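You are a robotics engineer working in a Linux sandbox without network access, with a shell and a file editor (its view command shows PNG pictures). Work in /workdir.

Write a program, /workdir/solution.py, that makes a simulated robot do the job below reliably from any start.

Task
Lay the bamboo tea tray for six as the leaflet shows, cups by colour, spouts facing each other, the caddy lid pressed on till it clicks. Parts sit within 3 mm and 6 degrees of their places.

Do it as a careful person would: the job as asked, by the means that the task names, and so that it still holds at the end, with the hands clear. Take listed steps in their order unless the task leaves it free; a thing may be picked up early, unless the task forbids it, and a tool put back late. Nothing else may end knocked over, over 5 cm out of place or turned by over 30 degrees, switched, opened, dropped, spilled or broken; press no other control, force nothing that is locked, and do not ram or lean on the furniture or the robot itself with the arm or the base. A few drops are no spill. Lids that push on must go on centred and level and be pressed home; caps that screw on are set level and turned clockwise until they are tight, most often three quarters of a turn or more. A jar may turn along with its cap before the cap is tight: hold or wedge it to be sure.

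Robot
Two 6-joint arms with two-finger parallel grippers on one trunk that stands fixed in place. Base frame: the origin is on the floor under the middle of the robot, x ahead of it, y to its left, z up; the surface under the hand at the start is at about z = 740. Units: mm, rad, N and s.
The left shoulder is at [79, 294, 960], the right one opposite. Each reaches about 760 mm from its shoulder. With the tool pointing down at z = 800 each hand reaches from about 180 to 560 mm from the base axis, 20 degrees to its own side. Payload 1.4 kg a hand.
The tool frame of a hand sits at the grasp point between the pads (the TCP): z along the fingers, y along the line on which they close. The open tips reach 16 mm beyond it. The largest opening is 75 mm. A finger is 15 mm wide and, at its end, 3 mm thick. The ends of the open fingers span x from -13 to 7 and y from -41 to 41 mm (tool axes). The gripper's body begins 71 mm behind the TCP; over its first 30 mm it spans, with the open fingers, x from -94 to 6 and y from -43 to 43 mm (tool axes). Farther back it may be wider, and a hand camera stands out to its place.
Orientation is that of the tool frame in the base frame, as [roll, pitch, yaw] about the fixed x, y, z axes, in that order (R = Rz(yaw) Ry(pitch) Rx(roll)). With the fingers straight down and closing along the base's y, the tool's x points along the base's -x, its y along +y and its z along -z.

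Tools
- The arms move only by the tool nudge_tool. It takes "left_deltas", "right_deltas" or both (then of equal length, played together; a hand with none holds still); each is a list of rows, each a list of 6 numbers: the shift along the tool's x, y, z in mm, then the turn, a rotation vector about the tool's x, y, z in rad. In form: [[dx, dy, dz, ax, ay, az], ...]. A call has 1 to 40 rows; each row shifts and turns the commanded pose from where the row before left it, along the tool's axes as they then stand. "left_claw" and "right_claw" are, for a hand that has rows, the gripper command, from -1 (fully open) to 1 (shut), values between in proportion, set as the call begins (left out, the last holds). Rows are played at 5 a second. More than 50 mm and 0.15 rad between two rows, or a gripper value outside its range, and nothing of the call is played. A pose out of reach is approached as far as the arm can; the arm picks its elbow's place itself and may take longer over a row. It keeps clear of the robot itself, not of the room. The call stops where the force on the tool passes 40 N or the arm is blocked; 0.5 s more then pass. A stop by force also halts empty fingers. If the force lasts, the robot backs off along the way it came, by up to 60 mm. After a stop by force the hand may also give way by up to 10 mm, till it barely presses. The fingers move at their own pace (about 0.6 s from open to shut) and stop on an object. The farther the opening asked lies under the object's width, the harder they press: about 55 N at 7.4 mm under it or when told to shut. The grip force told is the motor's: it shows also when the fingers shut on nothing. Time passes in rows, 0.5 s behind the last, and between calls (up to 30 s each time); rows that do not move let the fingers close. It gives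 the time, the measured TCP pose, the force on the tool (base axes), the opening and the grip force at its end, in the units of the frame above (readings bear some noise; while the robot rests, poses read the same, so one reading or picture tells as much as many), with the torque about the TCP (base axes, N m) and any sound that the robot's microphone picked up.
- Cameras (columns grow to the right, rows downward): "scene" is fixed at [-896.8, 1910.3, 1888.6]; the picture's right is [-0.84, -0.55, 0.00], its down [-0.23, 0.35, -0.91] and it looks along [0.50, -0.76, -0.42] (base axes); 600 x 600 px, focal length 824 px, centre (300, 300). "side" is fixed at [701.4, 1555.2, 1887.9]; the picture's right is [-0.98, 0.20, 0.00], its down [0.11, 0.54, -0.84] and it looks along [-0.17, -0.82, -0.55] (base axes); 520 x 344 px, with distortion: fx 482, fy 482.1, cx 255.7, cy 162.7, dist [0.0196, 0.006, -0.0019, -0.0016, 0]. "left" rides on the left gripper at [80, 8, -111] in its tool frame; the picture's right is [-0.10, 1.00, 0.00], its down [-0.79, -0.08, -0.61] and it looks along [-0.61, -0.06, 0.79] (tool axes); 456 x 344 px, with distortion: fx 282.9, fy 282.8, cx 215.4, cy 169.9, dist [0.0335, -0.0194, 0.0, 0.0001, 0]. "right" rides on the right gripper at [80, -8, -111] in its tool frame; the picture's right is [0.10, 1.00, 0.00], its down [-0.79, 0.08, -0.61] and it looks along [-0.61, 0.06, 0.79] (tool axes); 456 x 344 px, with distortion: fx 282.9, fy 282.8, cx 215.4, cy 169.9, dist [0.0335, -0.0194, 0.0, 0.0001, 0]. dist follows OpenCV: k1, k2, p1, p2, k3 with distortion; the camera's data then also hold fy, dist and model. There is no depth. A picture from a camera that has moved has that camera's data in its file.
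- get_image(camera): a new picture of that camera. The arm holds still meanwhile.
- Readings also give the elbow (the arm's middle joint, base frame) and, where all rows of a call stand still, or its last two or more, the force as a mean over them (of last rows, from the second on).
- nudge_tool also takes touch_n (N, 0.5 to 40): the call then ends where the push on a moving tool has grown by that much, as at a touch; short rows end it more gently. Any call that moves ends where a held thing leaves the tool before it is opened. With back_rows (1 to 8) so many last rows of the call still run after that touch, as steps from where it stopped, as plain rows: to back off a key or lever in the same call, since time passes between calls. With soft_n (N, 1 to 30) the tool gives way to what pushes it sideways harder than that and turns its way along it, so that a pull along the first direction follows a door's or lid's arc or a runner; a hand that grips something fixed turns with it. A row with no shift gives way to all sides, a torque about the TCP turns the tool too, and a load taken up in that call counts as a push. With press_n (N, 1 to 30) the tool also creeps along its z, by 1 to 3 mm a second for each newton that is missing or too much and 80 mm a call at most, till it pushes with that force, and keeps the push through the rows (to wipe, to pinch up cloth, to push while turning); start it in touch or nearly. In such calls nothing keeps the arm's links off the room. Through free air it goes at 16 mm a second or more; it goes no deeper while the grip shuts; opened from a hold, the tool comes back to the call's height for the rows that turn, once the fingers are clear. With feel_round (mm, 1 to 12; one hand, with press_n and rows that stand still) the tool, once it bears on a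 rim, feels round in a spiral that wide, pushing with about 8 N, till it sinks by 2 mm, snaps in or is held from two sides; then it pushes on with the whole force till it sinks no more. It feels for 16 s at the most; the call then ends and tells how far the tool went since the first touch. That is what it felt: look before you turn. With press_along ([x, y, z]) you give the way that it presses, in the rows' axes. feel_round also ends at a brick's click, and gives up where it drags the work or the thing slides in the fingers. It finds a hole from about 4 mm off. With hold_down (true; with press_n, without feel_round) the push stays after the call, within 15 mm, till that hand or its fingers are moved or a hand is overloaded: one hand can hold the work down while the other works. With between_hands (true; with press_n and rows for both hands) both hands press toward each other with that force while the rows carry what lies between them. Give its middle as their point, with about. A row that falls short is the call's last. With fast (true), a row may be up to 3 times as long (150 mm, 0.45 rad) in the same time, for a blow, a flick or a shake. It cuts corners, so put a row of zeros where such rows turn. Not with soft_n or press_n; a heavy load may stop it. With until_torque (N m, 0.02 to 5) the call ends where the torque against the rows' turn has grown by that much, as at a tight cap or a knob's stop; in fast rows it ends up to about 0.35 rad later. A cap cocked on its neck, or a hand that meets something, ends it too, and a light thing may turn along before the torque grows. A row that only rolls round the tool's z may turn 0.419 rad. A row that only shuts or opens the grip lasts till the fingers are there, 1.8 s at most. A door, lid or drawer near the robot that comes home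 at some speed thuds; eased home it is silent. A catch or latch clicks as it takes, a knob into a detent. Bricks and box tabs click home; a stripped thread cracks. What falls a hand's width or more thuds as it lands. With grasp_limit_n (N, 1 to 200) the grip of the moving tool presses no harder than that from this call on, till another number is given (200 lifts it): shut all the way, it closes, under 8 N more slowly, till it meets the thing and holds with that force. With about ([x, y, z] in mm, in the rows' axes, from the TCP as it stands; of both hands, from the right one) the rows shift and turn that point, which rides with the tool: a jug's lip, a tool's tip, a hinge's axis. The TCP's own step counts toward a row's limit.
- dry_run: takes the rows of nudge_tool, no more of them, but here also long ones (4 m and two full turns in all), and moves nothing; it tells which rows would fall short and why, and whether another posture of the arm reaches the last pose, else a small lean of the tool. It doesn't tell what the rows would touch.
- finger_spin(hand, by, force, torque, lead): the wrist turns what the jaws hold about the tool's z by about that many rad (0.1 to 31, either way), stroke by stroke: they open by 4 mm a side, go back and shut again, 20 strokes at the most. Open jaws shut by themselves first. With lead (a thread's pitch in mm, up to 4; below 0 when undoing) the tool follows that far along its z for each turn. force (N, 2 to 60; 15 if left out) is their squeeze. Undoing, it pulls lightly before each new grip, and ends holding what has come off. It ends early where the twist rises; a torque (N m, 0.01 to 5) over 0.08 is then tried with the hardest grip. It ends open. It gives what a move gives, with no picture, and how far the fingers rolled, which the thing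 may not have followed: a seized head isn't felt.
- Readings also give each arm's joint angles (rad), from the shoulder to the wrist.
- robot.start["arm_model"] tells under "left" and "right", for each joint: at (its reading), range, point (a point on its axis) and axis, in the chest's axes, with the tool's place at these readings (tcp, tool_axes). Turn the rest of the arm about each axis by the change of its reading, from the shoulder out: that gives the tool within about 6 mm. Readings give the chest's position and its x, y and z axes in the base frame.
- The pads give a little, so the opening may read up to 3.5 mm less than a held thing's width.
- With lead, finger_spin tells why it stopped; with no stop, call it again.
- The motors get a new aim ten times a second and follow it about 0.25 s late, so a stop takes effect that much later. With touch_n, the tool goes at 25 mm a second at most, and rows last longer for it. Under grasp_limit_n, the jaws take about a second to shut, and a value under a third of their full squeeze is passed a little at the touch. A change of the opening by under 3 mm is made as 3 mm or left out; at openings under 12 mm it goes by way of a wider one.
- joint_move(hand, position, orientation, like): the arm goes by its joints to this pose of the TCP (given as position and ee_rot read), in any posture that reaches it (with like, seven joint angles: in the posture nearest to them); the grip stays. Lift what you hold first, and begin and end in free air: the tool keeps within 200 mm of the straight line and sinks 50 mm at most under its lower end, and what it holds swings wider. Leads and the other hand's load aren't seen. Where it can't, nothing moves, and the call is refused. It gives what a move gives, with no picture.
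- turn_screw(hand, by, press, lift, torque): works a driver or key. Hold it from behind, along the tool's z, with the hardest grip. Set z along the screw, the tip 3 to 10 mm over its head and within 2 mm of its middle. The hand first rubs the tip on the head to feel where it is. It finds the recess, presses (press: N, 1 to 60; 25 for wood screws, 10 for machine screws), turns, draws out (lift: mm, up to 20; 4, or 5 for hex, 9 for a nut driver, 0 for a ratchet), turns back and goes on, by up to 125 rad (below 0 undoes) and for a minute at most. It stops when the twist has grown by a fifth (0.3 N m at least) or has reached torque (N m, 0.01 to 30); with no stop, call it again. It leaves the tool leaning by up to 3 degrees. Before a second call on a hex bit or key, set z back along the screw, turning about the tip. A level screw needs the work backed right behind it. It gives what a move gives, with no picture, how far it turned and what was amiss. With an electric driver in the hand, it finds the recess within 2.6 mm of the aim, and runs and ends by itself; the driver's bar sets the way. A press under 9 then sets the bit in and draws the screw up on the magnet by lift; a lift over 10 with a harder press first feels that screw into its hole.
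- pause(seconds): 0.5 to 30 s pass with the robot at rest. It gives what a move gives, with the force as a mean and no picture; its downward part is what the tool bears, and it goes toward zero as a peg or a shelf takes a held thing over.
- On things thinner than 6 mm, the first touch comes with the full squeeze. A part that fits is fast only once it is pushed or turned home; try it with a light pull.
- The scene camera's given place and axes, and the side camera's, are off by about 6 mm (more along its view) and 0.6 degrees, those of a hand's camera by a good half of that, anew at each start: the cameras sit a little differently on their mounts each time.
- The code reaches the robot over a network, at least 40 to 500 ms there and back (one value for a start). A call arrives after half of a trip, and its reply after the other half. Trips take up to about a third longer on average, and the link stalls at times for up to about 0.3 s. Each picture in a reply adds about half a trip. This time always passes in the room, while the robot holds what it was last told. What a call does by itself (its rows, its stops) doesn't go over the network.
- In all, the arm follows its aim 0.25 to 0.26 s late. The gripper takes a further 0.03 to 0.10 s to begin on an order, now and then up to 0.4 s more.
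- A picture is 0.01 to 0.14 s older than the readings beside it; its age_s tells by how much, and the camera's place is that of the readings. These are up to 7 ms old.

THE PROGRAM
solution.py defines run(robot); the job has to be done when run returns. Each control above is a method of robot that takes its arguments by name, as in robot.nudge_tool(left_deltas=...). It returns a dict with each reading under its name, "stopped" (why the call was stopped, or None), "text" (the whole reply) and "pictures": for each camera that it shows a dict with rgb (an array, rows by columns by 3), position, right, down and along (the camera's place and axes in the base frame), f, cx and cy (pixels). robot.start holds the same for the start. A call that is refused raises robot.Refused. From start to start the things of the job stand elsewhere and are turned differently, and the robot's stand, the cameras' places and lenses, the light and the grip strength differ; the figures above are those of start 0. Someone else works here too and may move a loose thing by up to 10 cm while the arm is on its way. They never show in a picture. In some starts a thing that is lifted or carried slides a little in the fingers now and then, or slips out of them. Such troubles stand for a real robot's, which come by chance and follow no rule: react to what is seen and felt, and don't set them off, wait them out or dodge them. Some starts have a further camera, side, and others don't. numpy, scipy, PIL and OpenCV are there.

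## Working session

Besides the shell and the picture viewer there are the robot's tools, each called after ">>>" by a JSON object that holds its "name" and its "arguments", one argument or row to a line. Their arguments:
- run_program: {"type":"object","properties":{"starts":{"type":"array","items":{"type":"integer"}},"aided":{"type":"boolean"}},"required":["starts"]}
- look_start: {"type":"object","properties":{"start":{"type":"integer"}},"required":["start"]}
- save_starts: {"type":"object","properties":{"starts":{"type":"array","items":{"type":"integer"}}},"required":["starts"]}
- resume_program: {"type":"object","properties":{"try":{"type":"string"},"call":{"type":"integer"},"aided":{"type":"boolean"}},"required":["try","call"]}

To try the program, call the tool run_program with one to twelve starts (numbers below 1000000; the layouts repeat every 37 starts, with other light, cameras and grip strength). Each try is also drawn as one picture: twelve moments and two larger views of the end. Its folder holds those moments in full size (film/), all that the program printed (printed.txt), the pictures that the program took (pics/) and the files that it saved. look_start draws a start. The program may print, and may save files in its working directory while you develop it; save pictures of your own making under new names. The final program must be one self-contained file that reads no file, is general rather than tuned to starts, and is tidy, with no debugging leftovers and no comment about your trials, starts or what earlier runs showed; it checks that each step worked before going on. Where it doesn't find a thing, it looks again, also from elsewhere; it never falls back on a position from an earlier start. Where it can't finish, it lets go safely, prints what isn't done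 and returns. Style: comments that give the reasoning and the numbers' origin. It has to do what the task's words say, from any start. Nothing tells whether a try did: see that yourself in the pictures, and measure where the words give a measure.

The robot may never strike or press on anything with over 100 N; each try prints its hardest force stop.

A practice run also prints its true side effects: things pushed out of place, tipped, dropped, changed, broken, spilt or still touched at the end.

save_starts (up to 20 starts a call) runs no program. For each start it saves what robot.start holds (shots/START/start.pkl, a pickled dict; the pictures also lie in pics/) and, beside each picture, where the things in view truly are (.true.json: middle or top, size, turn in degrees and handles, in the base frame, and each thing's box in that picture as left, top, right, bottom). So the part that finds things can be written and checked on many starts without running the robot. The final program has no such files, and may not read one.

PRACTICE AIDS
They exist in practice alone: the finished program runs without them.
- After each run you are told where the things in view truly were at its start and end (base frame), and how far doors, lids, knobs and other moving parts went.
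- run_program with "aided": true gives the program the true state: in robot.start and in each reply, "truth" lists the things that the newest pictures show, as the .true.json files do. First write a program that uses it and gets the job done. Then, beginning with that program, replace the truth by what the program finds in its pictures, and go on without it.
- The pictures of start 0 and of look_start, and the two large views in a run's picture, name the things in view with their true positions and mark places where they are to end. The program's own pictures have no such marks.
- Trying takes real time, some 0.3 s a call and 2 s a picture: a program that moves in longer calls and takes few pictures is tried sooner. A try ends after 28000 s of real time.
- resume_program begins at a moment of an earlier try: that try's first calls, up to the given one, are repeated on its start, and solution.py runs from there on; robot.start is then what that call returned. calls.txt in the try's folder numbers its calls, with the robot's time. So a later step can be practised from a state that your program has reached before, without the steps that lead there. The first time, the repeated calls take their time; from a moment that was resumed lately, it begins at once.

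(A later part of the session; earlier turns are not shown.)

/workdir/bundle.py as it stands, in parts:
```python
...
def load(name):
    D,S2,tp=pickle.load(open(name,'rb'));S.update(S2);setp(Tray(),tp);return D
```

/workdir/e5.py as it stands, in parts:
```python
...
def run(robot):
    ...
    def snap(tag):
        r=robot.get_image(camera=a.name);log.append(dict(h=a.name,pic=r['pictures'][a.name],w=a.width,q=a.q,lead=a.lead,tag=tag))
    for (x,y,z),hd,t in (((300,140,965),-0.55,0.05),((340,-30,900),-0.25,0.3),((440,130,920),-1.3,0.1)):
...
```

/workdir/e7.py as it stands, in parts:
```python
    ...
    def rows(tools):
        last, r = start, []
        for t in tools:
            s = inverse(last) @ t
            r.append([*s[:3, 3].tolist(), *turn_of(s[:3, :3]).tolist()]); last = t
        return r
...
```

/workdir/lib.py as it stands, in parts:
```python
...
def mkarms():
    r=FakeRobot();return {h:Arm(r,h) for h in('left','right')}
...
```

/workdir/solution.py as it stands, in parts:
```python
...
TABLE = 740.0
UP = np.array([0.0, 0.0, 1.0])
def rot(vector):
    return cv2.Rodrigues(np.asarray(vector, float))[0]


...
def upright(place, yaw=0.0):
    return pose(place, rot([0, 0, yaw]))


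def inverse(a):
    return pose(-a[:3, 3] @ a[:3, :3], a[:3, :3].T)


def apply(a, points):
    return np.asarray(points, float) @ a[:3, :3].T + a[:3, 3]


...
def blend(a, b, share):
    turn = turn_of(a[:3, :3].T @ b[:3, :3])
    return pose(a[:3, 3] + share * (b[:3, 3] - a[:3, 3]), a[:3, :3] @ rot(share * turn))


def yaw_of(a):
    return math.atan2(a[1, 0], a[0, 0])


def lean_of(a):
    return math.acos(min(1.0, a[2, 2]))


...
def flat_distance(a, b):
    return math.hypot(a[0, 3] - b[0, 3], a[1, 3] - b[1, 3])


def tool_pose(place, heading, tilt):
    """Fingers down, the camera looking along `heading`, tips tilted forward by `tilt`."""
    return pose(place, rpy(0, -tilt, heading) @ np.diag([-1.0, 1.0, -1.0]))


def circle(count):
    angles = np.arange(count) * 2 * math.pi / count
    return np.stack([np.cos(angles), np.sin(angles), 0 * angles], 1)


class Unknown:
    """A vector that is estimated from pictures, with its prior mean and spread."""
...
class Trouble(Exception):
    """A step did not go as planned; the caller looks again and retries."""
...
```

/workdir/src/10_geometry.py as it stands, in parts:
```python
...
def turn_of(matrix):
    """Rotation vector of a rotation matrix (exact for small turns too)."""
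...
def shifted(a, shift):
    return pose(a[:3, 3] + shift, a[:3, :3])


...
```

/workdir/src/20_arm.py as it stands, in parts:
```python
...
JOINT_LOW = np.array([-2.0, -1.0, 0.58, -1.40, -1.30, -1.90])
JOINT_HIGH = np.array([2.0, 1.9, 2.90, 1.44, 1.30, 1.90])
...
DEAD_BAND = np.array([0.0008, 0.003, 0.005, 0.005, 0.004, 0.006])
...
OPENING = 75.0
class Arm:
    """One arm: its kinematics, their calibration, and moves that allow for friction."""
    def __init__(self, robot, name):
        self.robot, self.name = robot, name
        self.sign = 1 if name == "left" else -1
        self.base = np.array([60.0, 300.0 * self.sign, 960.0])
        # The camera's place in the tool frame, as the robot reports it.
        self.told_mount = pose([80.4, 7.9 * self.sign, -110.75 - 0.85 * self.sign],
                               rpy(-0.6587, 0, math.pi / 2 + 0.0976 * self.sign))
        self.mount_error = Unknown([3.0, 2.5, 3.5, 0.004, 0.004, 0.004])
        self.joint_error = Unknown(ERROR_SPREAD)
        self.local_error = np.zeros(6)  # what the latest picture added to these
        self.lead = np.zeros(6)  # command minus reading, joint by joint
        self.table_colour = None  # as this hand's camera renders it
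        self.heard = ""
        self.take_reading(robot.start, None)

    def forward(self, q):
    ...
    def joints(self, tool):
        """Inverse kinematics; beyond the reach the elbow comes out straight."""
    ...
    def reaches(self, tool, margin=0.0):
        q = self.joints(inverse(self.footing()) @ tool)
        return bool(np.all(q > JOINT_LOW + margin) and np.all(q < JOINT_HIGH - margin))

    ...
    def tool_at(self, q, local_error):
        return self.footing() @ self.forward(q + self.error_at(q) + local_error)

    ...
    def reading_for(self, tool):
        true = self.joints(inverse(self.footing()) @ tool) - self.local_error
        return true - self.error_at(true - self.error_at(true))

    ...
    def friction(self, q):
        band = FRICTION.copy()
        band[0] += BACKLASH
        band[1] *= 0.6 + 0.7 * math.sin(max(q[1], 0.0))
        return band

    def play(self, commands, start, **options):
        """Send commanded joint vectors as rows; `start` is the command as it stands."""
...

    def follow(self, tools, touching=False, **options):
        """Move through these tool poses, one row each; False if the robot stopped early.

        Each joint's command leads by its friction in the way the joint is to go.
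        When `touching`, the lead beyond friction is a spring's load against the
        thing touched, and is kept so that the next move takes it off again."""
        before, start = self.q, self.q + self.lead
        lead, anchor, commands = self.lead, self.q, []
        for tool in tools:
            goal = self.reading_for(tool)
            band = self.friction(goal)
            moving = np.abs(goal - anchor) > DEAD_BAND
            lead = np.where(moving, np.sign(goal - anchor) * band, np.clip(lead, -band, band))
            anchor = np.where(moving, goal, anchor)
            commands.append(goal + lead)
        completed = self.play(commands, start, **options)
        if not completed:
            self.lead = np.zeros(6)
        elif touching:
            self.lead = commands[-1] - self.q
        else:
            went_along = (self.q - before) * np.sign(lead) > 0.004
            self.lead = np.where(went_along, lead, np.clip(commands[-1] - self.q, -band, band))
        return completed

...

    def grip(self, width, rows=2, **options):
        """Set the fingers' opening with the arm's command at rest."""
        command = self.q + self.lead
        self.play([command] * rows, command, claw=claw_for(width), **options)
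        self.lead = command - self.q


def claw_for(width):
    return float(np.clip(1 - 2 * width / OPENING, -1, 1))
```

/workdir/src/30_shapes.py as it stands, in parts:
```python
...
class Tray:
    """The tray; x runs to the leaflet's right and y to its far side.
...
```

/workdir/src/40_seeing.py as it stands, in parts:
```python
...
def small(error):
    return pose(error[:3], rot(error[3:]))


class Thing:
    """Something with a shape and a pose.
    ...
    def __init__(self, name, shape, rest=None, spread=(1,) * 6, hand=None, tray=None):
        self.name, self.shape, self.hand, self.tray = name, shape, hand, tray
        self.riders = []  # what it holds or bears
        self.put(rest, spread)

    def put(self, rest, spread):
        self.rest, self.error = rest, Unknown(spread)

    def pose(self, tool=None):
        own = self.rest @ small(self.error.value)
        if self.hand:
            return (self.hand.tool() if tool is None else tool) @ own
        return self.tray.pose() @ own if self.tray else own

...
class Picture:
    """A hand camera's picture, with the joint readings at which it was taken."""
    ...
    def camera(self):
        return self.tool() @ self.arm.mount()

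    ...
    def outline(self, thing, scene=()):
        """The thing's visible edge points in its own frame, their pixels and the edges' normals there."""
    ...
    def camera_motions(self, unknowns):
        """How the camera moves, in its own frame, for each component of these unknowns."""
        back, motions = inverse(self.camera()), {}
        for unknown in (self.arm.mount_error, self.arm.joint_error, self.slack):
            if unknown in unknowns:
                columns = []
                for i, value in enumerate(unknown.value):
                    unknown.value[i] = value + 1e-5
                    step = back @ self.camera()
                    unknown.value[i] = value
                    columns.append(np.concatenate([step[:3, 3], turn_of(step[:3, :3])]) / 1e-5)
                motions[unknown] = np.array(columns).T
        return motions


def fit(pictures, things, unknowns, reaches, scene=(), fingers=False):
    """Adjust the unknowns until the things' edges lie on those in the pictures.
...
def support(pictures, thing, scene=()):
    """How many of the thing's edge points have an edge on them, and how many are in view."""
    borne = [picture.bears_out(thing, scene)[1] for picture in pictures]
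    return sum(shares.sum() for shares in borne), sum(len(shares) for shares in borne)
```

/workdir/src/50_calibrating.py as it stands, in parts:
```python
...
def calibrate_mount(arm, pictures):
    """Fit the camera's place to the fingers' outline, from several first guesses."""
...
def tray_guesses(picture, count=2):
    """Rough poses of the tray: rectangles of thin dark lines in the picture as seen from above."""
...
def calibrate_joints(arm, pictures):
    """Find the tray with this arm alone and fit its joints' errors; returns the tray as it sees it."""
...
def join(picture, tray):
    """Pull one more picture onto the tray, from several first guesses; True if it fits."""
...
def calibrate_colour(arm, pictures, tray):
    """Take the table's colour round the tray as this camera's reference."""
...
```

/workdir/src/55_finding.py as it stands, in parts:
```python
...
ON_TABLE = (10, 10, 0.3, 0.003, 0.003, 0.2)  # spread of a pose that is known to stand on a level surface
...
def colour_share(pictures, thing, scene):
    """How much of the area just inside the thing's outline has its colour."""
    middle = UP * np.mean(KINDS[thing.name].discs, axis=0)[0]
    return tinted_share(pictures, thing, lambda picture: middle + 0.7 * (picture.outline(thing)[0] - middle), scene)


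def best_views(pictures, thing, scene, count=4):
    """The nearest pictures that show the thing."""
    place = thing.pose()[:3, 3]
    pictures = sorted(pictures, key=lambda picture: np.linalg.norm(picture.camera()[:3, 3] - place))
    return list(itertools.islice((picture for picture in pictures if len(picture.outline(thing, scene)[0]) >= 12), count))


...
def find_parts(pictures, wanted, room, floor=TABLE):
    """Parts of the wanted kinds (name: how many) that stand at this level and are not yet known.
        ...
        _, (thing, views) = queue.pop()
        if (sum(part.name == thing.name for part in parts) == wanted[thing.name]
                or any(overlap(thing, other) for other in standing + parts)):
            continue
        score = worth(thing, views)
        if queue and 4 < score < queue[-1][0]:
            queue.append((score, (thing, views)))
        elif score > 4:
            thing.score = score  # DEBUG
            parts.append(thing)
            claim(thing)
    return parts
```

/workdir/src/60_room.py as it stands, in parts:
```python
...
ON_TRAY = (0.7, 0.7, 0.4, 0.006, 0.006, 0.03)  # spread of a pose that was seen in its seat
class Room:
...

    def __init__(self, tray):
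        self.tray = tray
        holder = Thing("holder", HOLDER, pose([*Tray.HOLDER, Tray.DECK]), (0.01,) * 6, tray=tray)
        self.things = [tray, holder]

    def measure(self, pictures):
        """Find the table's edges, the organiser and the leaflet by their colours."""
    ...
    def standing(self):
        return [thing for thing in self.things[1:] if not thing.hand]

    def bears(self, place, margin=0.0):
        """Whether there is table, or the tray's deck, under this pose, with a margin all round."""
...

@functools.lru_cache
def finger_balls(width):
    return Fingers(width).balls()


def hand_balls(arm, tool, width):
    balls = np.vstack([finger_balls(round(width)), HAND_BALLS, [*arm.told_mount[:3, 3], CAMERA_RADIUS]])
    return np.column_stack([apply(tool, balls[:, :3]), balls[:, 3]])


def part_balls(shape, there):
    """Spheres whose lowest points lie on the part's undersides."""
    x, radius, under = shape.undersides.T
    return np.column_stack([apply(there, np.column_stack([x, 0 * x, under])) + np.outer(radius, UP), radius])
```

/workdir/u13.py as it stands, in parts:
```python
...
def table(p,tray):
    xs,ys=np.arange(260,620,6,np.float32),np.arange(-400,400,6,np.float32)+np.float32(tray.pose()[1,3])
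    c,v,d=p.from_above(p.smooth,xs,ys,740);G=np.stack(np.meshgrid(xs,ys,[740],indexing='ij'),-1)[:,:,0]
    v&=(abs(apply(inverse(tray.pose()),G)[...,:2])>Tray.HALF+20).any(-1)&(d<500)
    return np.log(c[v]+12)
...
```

View /workdir/start0/pics/000_scene.png

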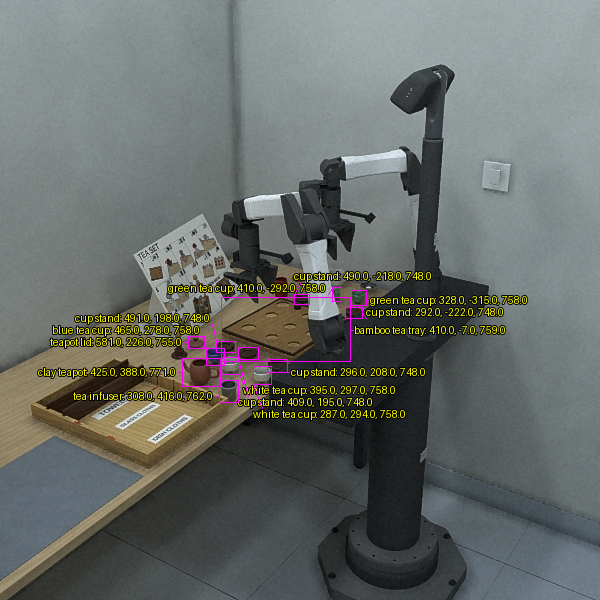

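```bash
cd /workdir && sed -n 80,200p bundle.py; cat u5.py; cat e6.py; cat runs/010_start0/calls.txt | head -20; ls runs/010_start0
```

```text
        if f>.66*n: break
    p.slack.value=max(tr,key=lambda t:t[0])[1];p.slack.spread=sp
def save(D,name): pickle.dump((D,S,getp(Tray())),open(name,'wb'))
def load(name):
    D,S2,tp=pickle.load(open(name,'rb'));S.update(S2);setp(Tray(),tp);return D
from lib import *
from shapes0 import SH
S={k:Turned(**v) for k,v in SH.items()}
KIND={'clay teapot':'pot','tea infuser':'infuser','teapot lid':'lid','cup stand':'stand'}
def truth_things(s):
    out=[]
    for t in truth(s):
        if 'tray' in t['name']: tray=Thing('tray',Tray(),upright([*t['centre'][:2],740],np.radians(t['yaw'])),(.3,.3,.01,1e-4,1e-4,.005));continue
        k=KIND.get(t['name'],'cup');y=np.radians(t['yaw']);c=np.array([*t['centre'][:2],740])
        th=Thing(t['name'].split()[0] if k=='cup' else k,S[k],upright(c,y),(.3,.3,.01,1e-4,1e-4,.005) if k!='pot' else (3,.5,.01,1e-4,1e-4,.005));th.kind=k;out.append(th)
    return tray,out
def unk(arms,P,things): return [t.error for t in things]+[a.joint_error for a in arms.values()]+[a.mount_error for a in arms.values()]+[p.slack for p in P]
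if __name__=='__main__':
  D={}
  for s in [0]+SV:
    tray,things=truth_things(s)
    if s==0: arms,P,_=pickle.load(open('c0.pkl','rb'))
    else:
        arms,P=load_survey(f'runs/008_start{s}/log.pkl')
        for h,a in arms.items():
            ps=[p for p in P if p.arm is a];calibrate_mount(a,ps);t=calibrate_joints(a,ps);a.robot=None
            tr=Thing('t',Tray(),t,TRAY_SPREAD)
            # walk the tray's prior onto its true place
            d=inverse(t)@tray.pose();tr.error.mean=np.r_[d[:3,3],turn_of(d[:3,:3])];tr.error.spread=tray.error.spread
            fit(ps,[tr],[tr.error,a.joint_error]+[p.slack for p in ps],(6,6,4,3))
    al=[tray]+things
    fit(P,al,unk(arms,P,al),(12,9,6,4,3),scene=al,fingers=True)
    print(s,[a.joint_error.value*57 for a in arms.values()],np.std([p.slack.value for p in P],0)*57)
    print('   ',' '.join('%s %d/%d'%(t.name[:4],*support(P,t,al)) for t in al))
    D[s]=(arms,P,al)
  pickle.dump(D,open('d1.pkl','wb'))
import pickle
def run(robot):
    arms=[Arm(robot,'left'),Arm(robot,'right')];log=[];rng=np.random.default_rng(1)
    def park(a): return tool_pose((270,330*a.sign,950),0,0.1)
    a=arms[0];cmd=[a.q.copy()]
    arms[1].glide([park(arms[1])])
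    def go(q,n,tag):
        c=cmd[0];a.play([c+(q-c)*(i+1)/n for i in range(n)],c);cmd[0]=q.copy();log.append(dict(tag=tag,cmd=q.copy(),q=a.q,f=a.force,n=n))
    for g in(tool_pose((440,0,900),-0.67,0.2),):
        q0=a.joints(g);go(q0,8,'big')
        for j in range(6):
            for k in list(range(1,9))+list(range(7,-9,-1))+list(range(-7,1)): go(q0+np.eye(6)[j]*FRICTION[j]*k*.3,1,'r%d'%j)
        for n in(1,4):
            for i in range(25): go(q0+FRICTION*rng.uniform(-2.5,2.5,6),n,'x%d'%n)
    for i in range(40):
        g=tool_pose((rng.uniform(330,560),rng.uniform(-100,250),rng.uniform(880,930)),-.4+rng.normal()*.2,rng.uniform(.3,.6))
        if not a.reaches(g): continue
        go(a.joints(g),8,'big')
        for dz in(-25,-10,25): g=shifted(g,UP*dz);go(a.joints(g),3,'z') if a.reaches(g) else 0
    pickle.dump(log,open('log.pkl','wb'))
1 2.3 s nudge_tool
2 4.6 s nudge_tool
3 5.5 s nudge_tool
4 6.4 s nudge_tool
5 7.4 s nudge_tool
6 8.3 s nudge_tool
7 9.3 s nudge_tool
8 10.2 s nudge_tool
9 11.1 s nudge_tool
10 12.1 s nudge_tool
11 13.0 s nudge_tool
12 13.9 s nudge_tool
13 14.9 s nudge_tool
14 15.8 s nudge_tool
15 16.7 s nudge_tool
16 17.7 s nudge_tool
17 18.6 s nudge_tool
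18 19.5 s nudge_tool
19 20.5 s nudge_tool
20 21.5 s nudge_tool
calls.txt
film
film.png
log.pkl
pics
printed.txt
solution.py
```

```bash
cd /workdir && python3 -c "
import pickle
s=pickle.load(open('shots/0/start.pkl','rb'))
print(s.keys()); print(s['text'][:1500])
"; cat shots/0/pics/*left.true.json | head -c 2500
```

```text
dict_keys(['stopped', 'text', 'time_s', 'left_position', 'left_ee_rot', 'left_wrist_force', 'left_wrist_torque', 'left_width', 'left_finger_force', 'left_joint angles', 'left_elbow', 'right_position', 'right_ee_rot', 'right_wrist_force', 'right_wrist_torque', 'right_width', 'right_finger_force', 'right_joint angles', 'right_elbow', 'chest position', 'chest axes', 'pictures', 'arm_model'])
time_s: 0.0
left_position: [342.7, 197.4, 961.8]
left_ee_rot: [3.136, 0.007, 3.138]
left_wrist_force: [-0.8, -0.7, -0.1]
left_wrist_torque: [-0.01, -0.02, 0.05]
left_width: 74.9
left_finger_force: 0.0
left_joint angles: [0.307, 0.267, 0.0, 1.593, 1.276, 1.578, 0.304]
left_elbow: [145.0, 273.1, 1215.0]
right_position: [259.9, -85.4, 1014.4]
right_ee_rot: [3.14, 0.005, -3.138]
right_wrist_force: [0.4, 0.6, -0.7]
right_wrist_torque: [0.04, 0.01, 0.0]
right_width: 74.9
right_finger_force: 0.0
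right_joint angles: [0.723, 0.208, 0.0, 1.459, 1.471, 1.573, 0.719]
right_elbow: [116.1, -250.9, 1218.0]
chest position: [0.0, -0.0, 960.1]
chest axes: [[1.0, 0.0, 0.0], [0.0, 1.0, 0.0], [0.0, 0.0, 1.0]]
{"time_s": 0.0, "things": [{"name": "bamboo tea tray", "centre": [410.0, -7.0, 759.0], "size": [300.0, 276.0, 38.0], "yaw": -93.0, "tilt": 0, "foot_top_z": [740.0, 778.0], "box": [-28, -12, 181, 212]}, {"name": "cup stand", "centre": [296.0, 208.0, 748.0], "size": [56.0, 56.0, 17.0], "yaw": 172.0, "tilt": 0, "foot_top_z": [740.0, 757.0], "box": [186, -15, 244, 36]}, {"name": "green tea cup", "centre": [410.0, -292.0, 758.0], "size": [50.0, 50.0, 36.0], "yaw": 169.0, "tilt": 0, "foot_top_z": [740.0, 776.0]}, {"name": "cup stand", "centre": [292.0, -222.0, 748.0], "size": [56.0, 56.0, 17.0], "yaw": -31.0, "tilt": 0, "foot_top_z": [740.0, 757.0]}, {"name": "white tea cup", "centre": [395.0, 297.0, 758.0], "size": [50.0, 50.0, 36.0], "yaw": -95.0, "tilt": 0, "foot_top_z": [740.0, 776.0], "box": [276, 75, 324, 122]}, {"name": "cup stand", "centre": [409.0, 195.0, 748.0], "size": [56.0, 56.0, 17.0], "yaw": -91.0, "tilt": 0, "foot_top_z": [740.0, 757.0], "box": [188, 87, 234, 132]}, {"name": "blue tea cup", "centre": [500.0, -293.0, 758.0], "size": [50.0, 50.0, 36.0], "yaw": -90.0, "tilt": 0, "foot_top_z": [740.0, 776.0]}, {"name": "cup stand", "centre": [397.0, -211.0, 748.0], "size": [56.0, 56.0, 17.0], "yaw": -91.0, "tilt": 0, "foot_top_z": [740.0, 757.0]}, {"name": "blue tea cup", "centre": [465.0, 278.0, 758.0], "size": [50.0, 50.0, 36.0], "yaw": -85.0, "tilt": 0, "foot_top_z": [740.0, 776.0], "box": [259, 131, 297, 170]}, {"name": "cup stand", "centre": [491.0, 198.0, 748.0], "size": [56.0, 56.0, 17.0], "yaw": -86.0, "tilt": 0, "foot_top_z": [740.0, 757.0], "box": [198, 146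, 238, 182]}, {"name": "green tea cup", "centre": [328.0, -315.0, 758.0], "size": [50.0, 50.0, 36.0], "yaw": 147.0, "tilt": 0, "foot_top_z": [740.0, 776.0]}, {"name": "cup stand", "centre": [490.0, -218.0, 748.0], "size": [56.0, 56.0, 17.0], "yaw": -94.0, "tilt": 0, "foot_top_z": [740.0, 757.0]}, {"name": "white tea cup", "centre": [287.0, 294.0, 758.0], "size": [50.0, 50.0, 36.0], "yaw": -109.0, "tilt": 0, "foot_top_z": [740.0, 776.0], "box": [279, -15, 338, 18]}, {"name": "clay teapot", "centre": [425.0, 388.0, 771.0], "size": [113.0, 60.0, 62.0], "yaw": 16.0, "tilt": 0, "foot_top_z": [740.0, 802.0], "box": [345, 74, 413, 166]}, {"name": "tea infuser", "centre": [308.0, 416.0, 762.0], "size": [49.0, 49.0, 44.0], "yaw": -95.0, "tilt": 0, "foot_top_z": [740.0, 784.0], "box": [400, -15, 459, 33]}, {"name": "teapot lid", "centre": [581.0, 226.0, 755.0], "size": [50.0, 50.0, 31.0], "yaw": -8
```

```bash
cd /workdir && df -h . | tail -1 && ls runs/008_start1/pics | head -8 && cat > x1.py <<'E'
from lib import *
a=mkarms()['left']
def jac(q):
    T=a.forward(q);J=[]
    for i in range(6):
        T2=a.forward(q+1e-5*np.eye(6)[i]);J.append(np.r_[T2[:3,3]-T[:3,3],turn_of(T2[:3,:3]@T[:3,:3].T)]/1e-5)
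    return np.array(J).T
for s in(0,5):
    L=pickle.load(open(f'runs/010_start{s}/log.pkl','rb'))
    A=[];b=[]
    for l in L:
        J=jac(l['q']);J[:3]/=1000
        M=np.linalg.inv(J.T)[:3]*(l['cmd']-l['q'])
        A.append(M);b.append(l['f'])
    A=np.vstack(A);b=np.concatenate(b)
    A=np.c_[A,np.tile(np.eye(3),(len(L),1))]
    x,*_=np.linalg.lstsq(A,b,rcond=None);print(x,(A@x-b).std(),b.std())
E
OMP_NUM_THREADS=1 python3 x1.py
cat > x2.py <<'E'
from bundle import *
D=load('d7.pkl');rng=np.random.default_rng(0);rows=[]
for k in(0,1):
  F=pickle.load(open(f'found{k}.pkl','rb'))
  for s,room in F.items():
    arms,P,al=D[s]
    for t in al+[p.fingers for p in P]: t.tray=None
    for p in P:
        for t in room.things:
            if t.name=='holder': continue
            f,n=support([p],t,room.things)
            if n<8: continue
            d=np.linalg.norm(p.camera()[:3,3]-t.pose()[:3,3])
            c=colour_share([p],t,room.things) if t.name!='tray' else 1
            r=t.rest;ang=rng.uniform(0,6.3);t.rest=shifted(r,rng.uniform(25,100)*np.array([np.cos(ang),np.sin(ang),0]))
            f2,n2=support([p],t,room.things);c2=colour_share([p],t,room.things) if t.name!='tray' and n2>=8 else 1
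            t.rest=r
            rows.append((t.name,d,n,f/n,c,n2,f2/max(n2,1),c2))
        p.__dict__.pop('tints',None)
for name in ['tray']+list(KINDS):
    R=np.array([r[1:] for r in rows if r[0]==name])
    if not len(R): continue
    m=(R[:,0]<430)&(R[:,1]>=25);m2=(R[:,0]<430)&(R[:,4]>=25)
    print('%-12s'%name,m.sum(),'sup',np.percentile(R[m,2],[0,5,50]),'col',np.percentile(R[m,3],[0,5,50]),'| absent sup',np.percentile(R[m2,5],[50,95,100]),'col',np.percentile(R[m2,6],[50,95]))
E
OMP_NUM_THREADS=1 python3 x2.py
```

```text
/dev/vda        252G  5.9G   76G   8% /
000_left.json
000_left.png
000_right.json
000_right.png
000_scene.json
000_scene.png
000_side.json
000_side.png
[ -0.36  -7.72  -6.71   7.8  -17.63  -2.29  -0.23   0.15  -0.07] 1.2005273923584845 1.341561103850018
[-10.98  -7.83  -8.7   14.51  -4.19  -3.69  -0.07   0.07  -0.04] 1.2112035721125238 1.3241888688818106
tray         106 sup [0.69 0.74 0.8 ] col [1. 1. 1.] | absent sup [0.1  0.16 0.26] col [1. 1.]
teapot       36 sup [0.4  0.78 0.89] col [0.45 0.52 0.69] | absent sup [0.16 0.25 0.27] col [0.14 0.56]
infuser      29 sup [0.68 0.74 0.85] col [0.48 0.58 0.86] | absent sup [0.16 0.24 0.26] col [0.01 0.55]
teapot lid   31 sup [0.67 0.69 0.76] col [0.7  0.76 0.89] | absent sup [0.12 0.23 0.24] col [0.   0.13]
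pitcher      14 sup [0.76 0.77 0.88] col [0.   0.37 0.95] | absent sup [0.16 0.26 0.28] col [0.35 0.74]
strainer     8 sup [0.54 0.56 0.66] col [0.98 0.99 0.99] | absent sup [0.09 0.17 0.19] col [0.01 0.6 ]
caddy        29 sup [0.84 0.85 0.89] col [0.64 0.68 0.72] | absent sup [0.17 0.28 0.3 ] col [0.   0.35]
caddy lid    16 sup [0.86 0.87 0.92] col [0.97 0.98 0.99] | absent sup [0.1  0.15 0.15] col [0.   0.34]
brush stand  25 sup [0.87 0.88 0.91] col [0.49 0.6  0.84] | absent sup [0.11 0.17 0.17] col [0.   0.29]
stand        245 sup [0.69 0.78 0.9 ] col [0.38 0.66 0.92] | absent sup [0.16 0.26 0.53] col [0.08 0.38]
green cup    49 sup [0.6  0.61 0.74] col [0.94 0.95 0.97] | absent sup [0.18 0.29 0.34] col [0.   0.41]
white cup    65 sup [0.53 0.61 0.87] col [0.46 0.51 0.97] | absent sup [0.13 0.29 0.32] col [0.   0.51]
blue cup     66 sup [0.64 0.69 0.8 ] col [0.63 0.7  0.9 ] | absent sup [0.13 0.22 0.24] col [0.   0.32]
```

```bash
cd /workdir && cp -r src src_ctx3 && python3 - <<'E'
import re
p='src/20_arm.py';s=open(p).read()
a=s.index('    def follow(self, tools');b=s.index('    def grip(self')
s=s[:a]+'''    def follow(self, goals, touching=False, **options):
        """Move through these joint readings, one row each; False if the robot stopped early.

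        Each joint's command leads by its friction in the way the joint is to go.
        When `touching`, the lead beyond friction is a spring's load against the
        thing touched, and is kept so that the next move takes it off again."""
        before, start = self.q, self.q + self.lead
        lead, anchor, commands = self.lead, self.q, []
        for goal in goals:
            band = self.friction(goal)
            moving = np.abs(goal - anchor) > DEAD_BAND
            lead = np.where(moving, np.sign(goal - anchor) * band, np.clip(lead, -band, band))
            anchor = np.where(moving, goal, anchor)
            commands.append(goal + lead)
        completed = self.play(commands, start, **options)
        if not completed:
            self.lead = np.zeros(6)
        elif touching:
            self.lead = commands[-1] - self.q
        else:
            went_along = (self.q - before) * np.sign(lead) > 0.004
            self.lead = np.where(went_along, lead, np.clip(commands[-1] - self.q, -band, band))
        return completed

    def line(self, start, goal, pace):
        """Joint readings for a straight move, at most `pace` mm a row and easing off at the end."""
        turn = np.linalg.norm(turn_of(start[:3, :3].T @ goal[:3, :3]))
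        length = max(np.linalg.norm(goal[:3, 3] - start[:3, 3]), 320 * turn)
        return [self.reading_for(blend(start, goal, share)) for share in paced(length, pace)]

    def glide(self, goal, pace=40.0, **options):
        return self.follow(self.line(self.tool(), goal, pace), **options)

    def bringing(self, point, place):
        """The readings that bring a point of the tool frame to a place, with side and roll left as they are.

        Joints that rest add no scatter of their own, so this is the way to make fine moves."""
        ways = np.array([[1, 0, 0, 0, 0, 0], [0, 1, 0, -1, 0, 0], [0, 0, 1, -1, 0, 0]])
        q = self.q
        for _ in range(3):
            here, *moved = [apply(self.tool_at(q + 1e-4 * way, self.local_error), point) for way in (0, *ways)]
            step = np.linalg.solve((moved - here).T / 1e-4, place - here)
            q = np.clip(q + step @ ways, JOINT_LOW - 0.1, JOINT_HIGH + 0.05)
        return q

    def creep(self, point, place, pace, **options):
        """Bring a point of the tool frame to a place along a straight line."""
        start = apply(self.tool(), point)
        shares = paced(np.linalg.norm(place - start), pace)
        return self.follow([self.bringing(point, start + share * (place - start)) for share in shares], **options)

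'''+s[b:]
s=s.replace('''def claw_for(width):''','''def paced(length, pace):
    """Shares of a way at the end of each row; a short last row lets the soft joints come to rest without overshoot."""
    rows = 1 + int(length / pace)
    shares = [(row + 1) / rows for row in range(rows)]
    if length / rows > 8:
        shares.insert(-1, 1 - 0.2 / rows)
    return shares


def claw_for(width):''')
s=s.replace('''    def grip(self, width, rows=2, **options):
        """Set the fingers' opening with the arm's command at rest."""
        command = self.q + self.lead
        self.play([command] * rows, command, claw=claw_for(width), **options)''','''    def grip(self, width, **options):
        """Set the fingers' opening with the arm's command at rest."""
        command = self.q + self.lead
        self.play([command], command, claw=claw_for(width), **options)''')
s=s.replace('''        self.table_colour = None''','''        self.park = tool_pose([270, 370 * self.sign, 960], 0, 0.1)  # out of the other arm's way, clear of the wall
        self.holds = None
        self.table_colour = None''')
open(p,'w').write(s)

p='src/40_seeing.py';s=open(p).read()
s=s.replace("        self.riders = []  # what it holds or bears\n","        self.false_alarms = 0\n")
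open(p,'w').write(s)
p='src/55_finding.py';s=open(p).read()
s=s.replace("            thing.score = score  # DEBUG\n","")
open(p,'w').write(s)

p='src/60_room.py';s=open(p).read()
s=s.replace('''        columns = []
        for thing in self.standing():''','''        columns = [self.ARM_BASES]
        for thing in self.standing():''')
s=s.replace('''    def __init__(self, tray):
        self.tray = tray''','''    ARM_BASES = np.array([(60, 300, 1015, 72), (60, -300, 1015, 72)], float)
    OTHER_ARM = 290.0  # the parked arm keeps beyond this distance from the middle

    def __init__(self, tray):
        self.tray = tray''')
s=s.replace('''

@functools.lru_cache
def finger_balls''','''
    def clearance(self, arm, tool, width, columns, low=False, held=None):
        """How far the hand, with what it holds, keeps from all else; if `low`, the fingers may be at the table."""
        balls = hand_balls(arm, tool, width)
        if held:
            balls = np.vstack([balls, part_balls(held.shape, held.pose(tool))])
        gaps = self.gaps(balls, columns, len(finger_balls(round(width))) if low else 0)
        return np.minimum(gaps, arm.sign * balls[:, 1] - balls[:, 3] + self.OTHER_ARM).min()


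@functools.lru_cache
def finger_balls''')
open(p,'w').write(s)
E
cat > src/65_planning.py <<'E'
# ---------------------------------------------------------------------------
# Planning: which arm holds a part how, so that it can both take it and set it down.
# ---------------------------------------------------------------------------

# The jaws stay level, so the tilt at which a part is taken is the one at which it is set down.
TILTS = np.array([-0.3, -0.15, 0, 0.1, 0.2, 0.3, 0.4, 0.5, 0.6, 0.7, 0.78, 0.86, 0.94, 1.02, 1.1, 1.2])
HEADINGS = np.arange(48) * 2 * math.pi / 48  # counted from the part's own x
PLAY = 7.0  # room between each open finger and the part
HOVER = 45.0  # height above a grasp from which the part is looked at
AWKWARD = 4.0  # above this cost, setting the part down on the way is considered

# The tilt and the headings are indices; `spot` is where the part is set down if not in its seat.
Move = namedtuple("Move", "cost arm tilt pick_heading put_heading spot")


def opening_for(kind):
    return min(OPENING, kind.width + 2 * PLAY)


def grasp_pose(kind, there, heading, tilt):
    """The tool's pose for holding a part that stands `there`, with its axis through the middle of the pads."""
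    ahead = np.interp(tilt, [-0.3, 0, 0.35], [-4, 1, 7])
    height = kind.tips + 16.6 * math.cos(tilt) + 5 * abs(math.sin(tilt))
    middle = apply(there, UP * (kind.tips + 5)) + UP * (height - kind.tips - 5)
    return tool_pose(middle - [ahead * math.cos(heading), ahead * math.sin(heading), 0], heading, tilt)


def grasp_costs(room, arm, part, there, own_clearance=True):
    """For each tilt and heading, how awkward it is to hold the part there; infinite where it can't be done."""
    kind, costs = KINDS[part.name], np.full((len(TILTS), len(HEADINGS)), np.inf)
    columns = room.columns(but=[part])
    x, radius, top = part.shape.tops[part.shape.tops[:, 0] != 0].T
    if own_clearance:
        columns = np.vstack([columns, np.column_stack([apply(there, np.column_stack([x, 0 * x, top])), radius])])
    # What the part sits in lies right under the fingertips by design.
    columns = columns[np.hypot(*(columns[:, :2] - there[:2, 3]).T) > 8]
    footing = inverse(arm.footing())
    for j, heading in enumerate(HEADINGS + yaw_of(there)):
        for i, tilt in enumerate(TILTS):
            tool = grasp_pose(kind, there, heading, tilt)
            q = arm.joints(footing @ tool)
            spare = min((q - JOINT_LOW).min(), (JOINT_HIGH - q).min())
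            if spare < 0.02 or not arm.reaches(shifted(tool, HOVER * UP)):
                continue
            gap = room.clearance(arm, tool, opening_for(kind), columns, low=True)
            if gap > 1:
                # A tilted camera sees the table badly; a nearly straight elbow and a turned wrist steer badly.
                costs[i, j] = (3 * (tilt - 0.1) ** 2 + 0.25 * q[5] ** 2 + 0.5 * q[4] ** 2
                               + 10 * max(0, 0.45 - spare) ** 2 + 12 / gap ** 1.5)
    return costs


def best_move(arm, part, pick_costs, put_costs, spot=None):
    """The cheapest pair of grasps; a part with a spout has to be held the same way at both ends."""
    if part.shape.tubes:
        i, j = np.unravel_index((pick_costs + put_costs).argmin(), pick_costs.shape)
        k = j
    else:
        i = (pick_costs.min(1) + put_costs.min(1)).argmin()
        j, k = pick_costs[i].argmin(), put_costs[i].argmin()
    return Move(pick_costs[i, j] + put_costs[i, k], arm, i, j, k, spot)


def cheapest(moves):
    return min(moves, key=lambda move: move.cost)


def free_spots(room, part):
    """Bare places on the table and on the tray's deck, spread out, the roomiest first."""
    tray, columns = room.tray.pose(), room.columns(but=[part])
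    grid = [upright([x, y, TABLE]) for x in range(220, 700, 20) for y in range(-420, 421, 20)]
    # The flat stretches of the deck between the recesses.
    grid += [upright(apply(tray, [x, y, Tray.DECK])) for x in (-46, 46) for y in (-56, 26)]
    rooms = [((np.hypot(*(columns[:, :2] - spot[:2, 3]).T) - columns[:, 3]).min(), spot)
             for spot in grid if room.bears(spot, part.shape.radius + 15)]
    spots = []
    for free, spot in sorted(rooms, key=lambda entry: -entry[0]):
        if free > part.shape.extent + 8 and all(flat_distance(spot, other) > 70 for other in spots):
            spots.append(spot)
    return spots


def by_way_of_spot(room, part, pick_costs, put_costs):
    """The first leg of the cheapest way by a spot where the part is set down and taken anew, by either arm.

    The costs are given for each arm. If no way leads on to the seat, any spot that can be reached is named."""
    ways = []
    for spot in free_spots(room, part):
        costs = {arm: grasp_costs(room, arm, part, spot, own_clearance=False) for arm in put_costs}
        for turn in range(0, len(HEADINGS), 2) if part.shape.tubes else [0]:
            turned = {arm: np.roll(cost, -turn, axis=1) for arm, cost in costs.items()}
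            there = spot @ upright([0, 0, 0], HEADINGS[turn])
            first = cheapest(best_move(arm, part, cost, turned[arm], there) for arm, cost in pick_costs.items())
            second = cheapest(best_move(arm, part, turned[arm], cost) for arm, cost in put_costs.items())
            ways.append(first._replace(cost=first.cost + min(second.cost, 100) + 1))
    return cheapest(ways) if ways else Move(np.inf, *[None] * 5)


def raised(arm, tool, level):
    """The pose straight above this one at the level, or as near to it as the arm reaches."""
    for rise in np.arange(level - tool[2, 3], 0, -10):
        if arm.reaches(shifted(tool, rise * UP)):
            return shifted(tool, rise * UP)
    return tool


def route(room, arm, goal, width):
    """Joint readings for a way up, across and down to the goal that keeps 20 mm from everything if it can."""
    start, columns, ways = arm.tool(), room.columns(), []
    for level in (0, 830, 860, 890, 920):
        ends = raised(arm, start, level), raised(arm, goal, level)
        first, last = (arm.reading_for(end) for end in ends)
        # An arch of the shoulder lifts the hand and draws it in, away from the wall and the leaflet.
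        for arch in (0.0, 0.2, 0.4):
            def at(share):
                lift = arch * math.sin(math.pi * share) * np.array([0, -1, 0, 1, 0, 0])
                return np.clip(first + share * (last - first) + lift, JOINT_LOW - 0.1, JOINT_HIGH + 0.05)

            tools = [arm.tool_at(at(share), arm.local_error) for share in np.linspace(0, 1, 21)]
            gaps = np.array([room.clearance(arm, tool, width, columns, held=arm.holds) for tool in tools])
            length = sum(max(np.linalg.norm(b[:3, 3] - a[:3, 3]), 320 * np.linalg.norm(turn_of(a[:3, :3].T @ b[:3, :3])))
                         for a, b in zip(tools, tools[1:]))
            climb = ends[0][2, 3] - start[2, 3] + ends[1][2, 3] - goal[2, 3]
            ways.append(((np.maximum(20 - gaps, 0) ** 2).sum() + 0.05 * (length + climb), gaps.min(), ends,
                         [at(share) for share in paced(length, 38)]))
    _, gap, ends, across = min(ways, key=lambda way: way[0])
    if gap < -5:
        raise Trouble("there is no free way")
    up = arm.line(start, ends[0], 30) if ends[0] is not start else []
    down = arm.line(ends[1], goal, 30) if ends[1] is not goal else []
    return up + across + down
E
cat > src/70_watching.py <<'E'
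# ---------------------------------------------------------------------------
# Keeping track: the first survey, a look before each step, and the search for what has gone.
# ---------------------------------------------------------------------------

# Views for the left arm (place, heading, tilt, opening), mirrored for the right one. The first show the
# tray from differing postures, the others the table beside it; shut fingers hide other strips than open ones.
SURVEY = [((300, 140, 965), -0.55, 0.05, 75), ((340, -30, 900), -0.25, 0.3, 75), ((440, 130, 920), -1.3, 0.1, 75),
          ((520, 190, 915), 0.9, 0.2, 13), ((480, 290, 920), 0.0, 0.25, 13), ((320, 320, 970), 0.0, 0.05, 13),
          ((310, 190, 960), 1.25, 0.0, 13), ((430, 370, 930), 0.0, 0.1, 75), ((250, 370, 950), 0.0, -0.1, 75)]
# Spreads of poses: of the tray and a part as last seen, of a part in the fingers, of one just let go.
TRAY_SEEN = (1.5, 1.5, 0.1, 0.0005, 0.0005, 0.005)
SEEN = (1.5, 1.5, 0.3, 0.003, 0.003, 0.03)
IN_HAND = (2, 2, 2, 0.03, 0.03, 0.05)
LET_GO = (3, 3, 3, 0.06, 0.06, 0.1)
# The share of its outline that a picture bears out is above 0.5 for a thing that is there and below 0.3 if not.
PRESENT = 0.42


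def borne_out(pictures, thing, scene):
    found, total = support(pictures, thing, scene)
    return found / max(total, 1)


def refit(picture, thing, scene, spread, guesses):
    """Fit a thing by itself from several first guesses, and keep the result if the picture bears it out."""
    rest, error, trials = thing.rest, thing.error, []
    for guess in guesses:
        thing.put(rest @ small(error.value) @ guess, spread)
        fit([picture], [thing], [thing.error], COARSE[1:], scene)
        found, total = support([picture], thing, scene)
        trials.append((found / max(total, 15), thing.rest @ small(thing.error.value)))
        if trials[-1][0] > 0.65:
            break
    share, best = max(trials, key=lambda trial: trial[0])
    thing.rest, thing.error = (best, Unknown(error.spread)) if share > PRESENT else (rest, error)
    return share > PRESENT


class Watcher:
    """Knows where everything is, and moves the hands about among it."""

    def __init__(self, robot):
        self.robot, self.arms = robot, [Arm(robot, "left"), Arm(robot, "right")]
        self.room = None
        self.doubted = []  # things that a picture did not show where they were
        self.last_seen = []  # places near which something has to be looked for

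    def picture(self, arm):
        return Picture(arm, self.robot.get_image(camera=arm.name)["pictures"][arm.name])

    def survey(self):
        """Calibrate both arms and find the tray and the parts; False if the pictures don't agree."""
        self.room, pictures, trays = None, [], []
        views = {arm: [self.picture(arm)] for arm in self.arms}
        self.arms[1].glide(self.arms[1].park)
        for arm in self.arms:
            for (x, y, z), heading, tilt, width in SURVEY:
                arm.glide(tool_pose([x, y * arm.sign, z], heading * arm.sign, tilt), claw=claw_for(width))
                views[arm].append(self.picture(arm))
            arm.glide(arm.park)
            calibrate_mount(arm, views[arm])
            trays.append(calibrate_joints(arm, views[arm]))
            pictures += views[arm]
        if any(seen is None for seen in trays) or flat_distance(*trays) > 25:
            return False
        # Each arm's errors are bent until it sees the tray midway between the two findings.
        common = upright((trays[0][:3, 3] + trays[1][:3, 3]) / 2, yaw_of(blend(*trays, 0.5)))
        tray = Thing("tray", Tray())
        for arm, seen in zip(self.arms, trays):
            tray.put(seen, (0.1, 0.1, 0.1, 0.0005, 0.0005, 0.0005))
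            offset = inverse(seen) @ common
            tray.error.mean = np.concatenate([offset[:3, 3], turn_of(offset[:3, :3])])
            fit(views[arm], [tray], [tray.error, arm.joint_error] + [one.slack for one in views[arm]], (6, 6, 4, 3))
            calibrate_colour(arm, views[arm], tray)
        tray.put(common, TRAY_SPREAD)
        self.room = Room(tray)
        self.adjust(pictures, FINE)
        # A tray that was moved meanwhile leaves some pictures at odds with the rest.
        if any(total > 100 and found < PRESENT * total for found, total in (support([one], tray) for one in pictures)):
            return False
        self.room.measure(pictures)
        for _ in range(2):
            if self.find_missing(pictures):
                self.adjust(pictures, COARSE[2:])
        for thing in self.room.things:
            if not thing.tray:
                thing.put(thing.pose(), TRAY_SEEN if thing is tray else SEEN)
        return True

    def adjust(self, pictures, reaches):
        """Fit all things and both arms' errors to all pictures at once."""
        things = self.room.things
        unknowns = [thing.error for thing in things] + [picture.slack for picture in pictures]
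        unknowns += [error for arm in self.arms for error in (arm.joint_error, arm.mount_error)]
        fit(pictures, things, unknowns, reaches, things, fingers=True)

    def missing(self):
        names = [thing.name for thing in self.room.things]
        return {name: kind.count - names.count(name) for name, kind in KINDS.items() if names.count(name) < kind.count}

    def find_missing(self, pictures, floors=(TABLE,)):
        """Add the missing parts that these pictures show, and return them."""
        room, known = self.room, len(self.room.things)
        for floor in floors:
            wanted = {name: count for name, count in self.missing().items() if KINDS[name].colour}
            room.things += find_parts(pictures, wanted, room, floor) if wanted else []
        # The brush has the table's colour; it is found by its stand.
        for stand in [thing for thing in room.things if thing.name == "brush stand" and "brush" in self.missing()]:
            brush = Thing("brush", BRUSH, shifted(stand.pose(), 5 * UP), (1.5, 1.5, 0.5, 0.04, 0.04, 0.1))
            views = best_views(pictures, brush, room.things)
            fit(views, [brush], [brush.error], FINE, room.things)
            if borne_out(views, brush, room.things) > 0.3:
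                room.things.append(brush)
        return room.things[known:]

    def look(self, arm, focus=None):
        """Take a picture and bring up to date where the hand is, how it holds its part, and all in view."""
        picture, scene, held = self.picture(arm), self.room.things, arm.holds
        slack = picture.slack
        slack.mean, slack.value = arm.local_error, arm.local_error.copy()
        if held:
            across = inverse(held.rest)[:3, 1]  # a part slides down in the fingers, or swings about their pads
            guesses = [pose(), pose(-6 * UP), pose(-12 * UP)] + [pose(axes=rot(turn * across)) for turn in (-0.2, 0.2)]
            if borne_out([picture], held, scene) < 0.65 and not refit(picture, held, scene, LET_GO, guesses):
                self.doubted.append(held)
        in_view = [thing for thing in scene if not thing.hand and len(picture.outline(thing, scene)[0]) >= 12]
        fit([picture], [thing for thing in in_view if thing is not focus] or in_view, [slack], COARSE[2:], scene)
        if np.linalg.norm((picture.tool() - arm.tool())[:3, 3]) > 8:  # more than the arm errs by: a thing has moved
            slack.value = slack.mean.copy()
        for thing in in_view[:]:
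            found, total = support([picture], thing, scene)
            near = np.linalg.norm(picture.camera()[:3, 3] - thing.pose()[:3, 3]) < 400 or thing is self.room.tray
            if thing is focus or (near and total >= 30 and found < PRESENT * total and thing.false_alarms < 2):
                spread = np.maximum(thing.error.spread, TRAY_SPREAD if thing is self.room.tray else ON_TABLE)
                guesses = [pose()] + [pose(6 * way) for way in circle(4)]
                if thing.name != "holder" and not refit(picture, thing, scene, spread, guesses):
                    self.doubted.append(thing)
                    in_view.remove(thing)
        if focus and focus not in in_view and focus not in self.doubted:
            self.doubted.append(focus)
        in_view += [held] if held else []
        fit([picture], in_view, [slack] + [thing.error for thing in in_view], FINE[1:], scene)
        arm.local_error = slack.value
        return picture

    def check(self, arm, focus=None):
        """Look, and break off the step if anything is not where it was."""
        self.look(arm, focus)
        if self.doubted:
            raise Trouble("the " + self.doubted[0].name + " is not where it was")

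    def travel(self, arm, goal, width=None):
        """Park the other arm and move this one to a pose, setting the opening of its empty fingers."""
        for other in self.arms:
            if other is not arm and flat_distance(other.tool(), other.park) > 25:
                self.drive(other, other.park)
        self.drive(arm, goal, width)

    def drive(self, arm, goal, width=None):
        if flat_distance(arm.tool(), goal) > 60:
            arm.local_error = np.zeros(6)  # it held for the old posture only
        options = {} if width is None or arm.holds else {"claw": claw_for(width)}
        self.went(arm, arm.follow(route(self.room, arm, goal, max(arm.width, width or 0)), **options))

    def went(self, arm, completed):
        """Check a move: that the part is still in the fingers, and that nothing stopped the arm."""
        part = arm.holds
        if part and arm.width < KINDS[part.name].width / 2:
            self.last_seen.append(part.pose())
            self.room.things.remove(part)
            arm.holds = part.hand = None
            raise Trouble("the " + part.name + " slipped out of the fingers")
        if not completed:
            raise Trouble("the " + arm.name + " arm was stopped")

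    def view_of(self, place, arm):
        """A pose from which the camera sees the table round a place ahead of the fingertips."""
        way = place[:2, 3] - arm.base[:2]
        heading = math.atan2(way[1], way[0])
        for back, tilt in ((95, 0.1), (40, -0.05), (130, 0.2), (170, 0.3), (230, 0.4), (290, 0.55)):
            tool = tool_pose([*place[:2, 3] - back * way / np.linalg.norm(way), 930], heading, tilt)
            if arm.reaches(tool) and self.room.clearance(arm, tool, OPENING, self.room.columns(), held=arm.holds) > 15:
                return tool

    def look_at(self, place):
        """Look at a place with the nearer arm (or the one that holds a part); None if it can't be seen."""
        arm = next((arm for arm in self.arms if arm.holds), self.arms[int(place[1, 3] < 0)])
        tool = self.view_of(place, arm)
        if tool is not None:
            self.travel(arm, tool, OPENING)
            return self.look(arm)

    def relocate_tray(self, picture):
        """Find the tray anew; what lies on it has gone along."""
        tray = self.room.tray
        guesses = [inverse(tray.pose()) @ guess for guess in tray_guesses(picture, 3)]
        guesses = [guess for guess in guesses if abs(yaw_of(guess)) < 0.9]
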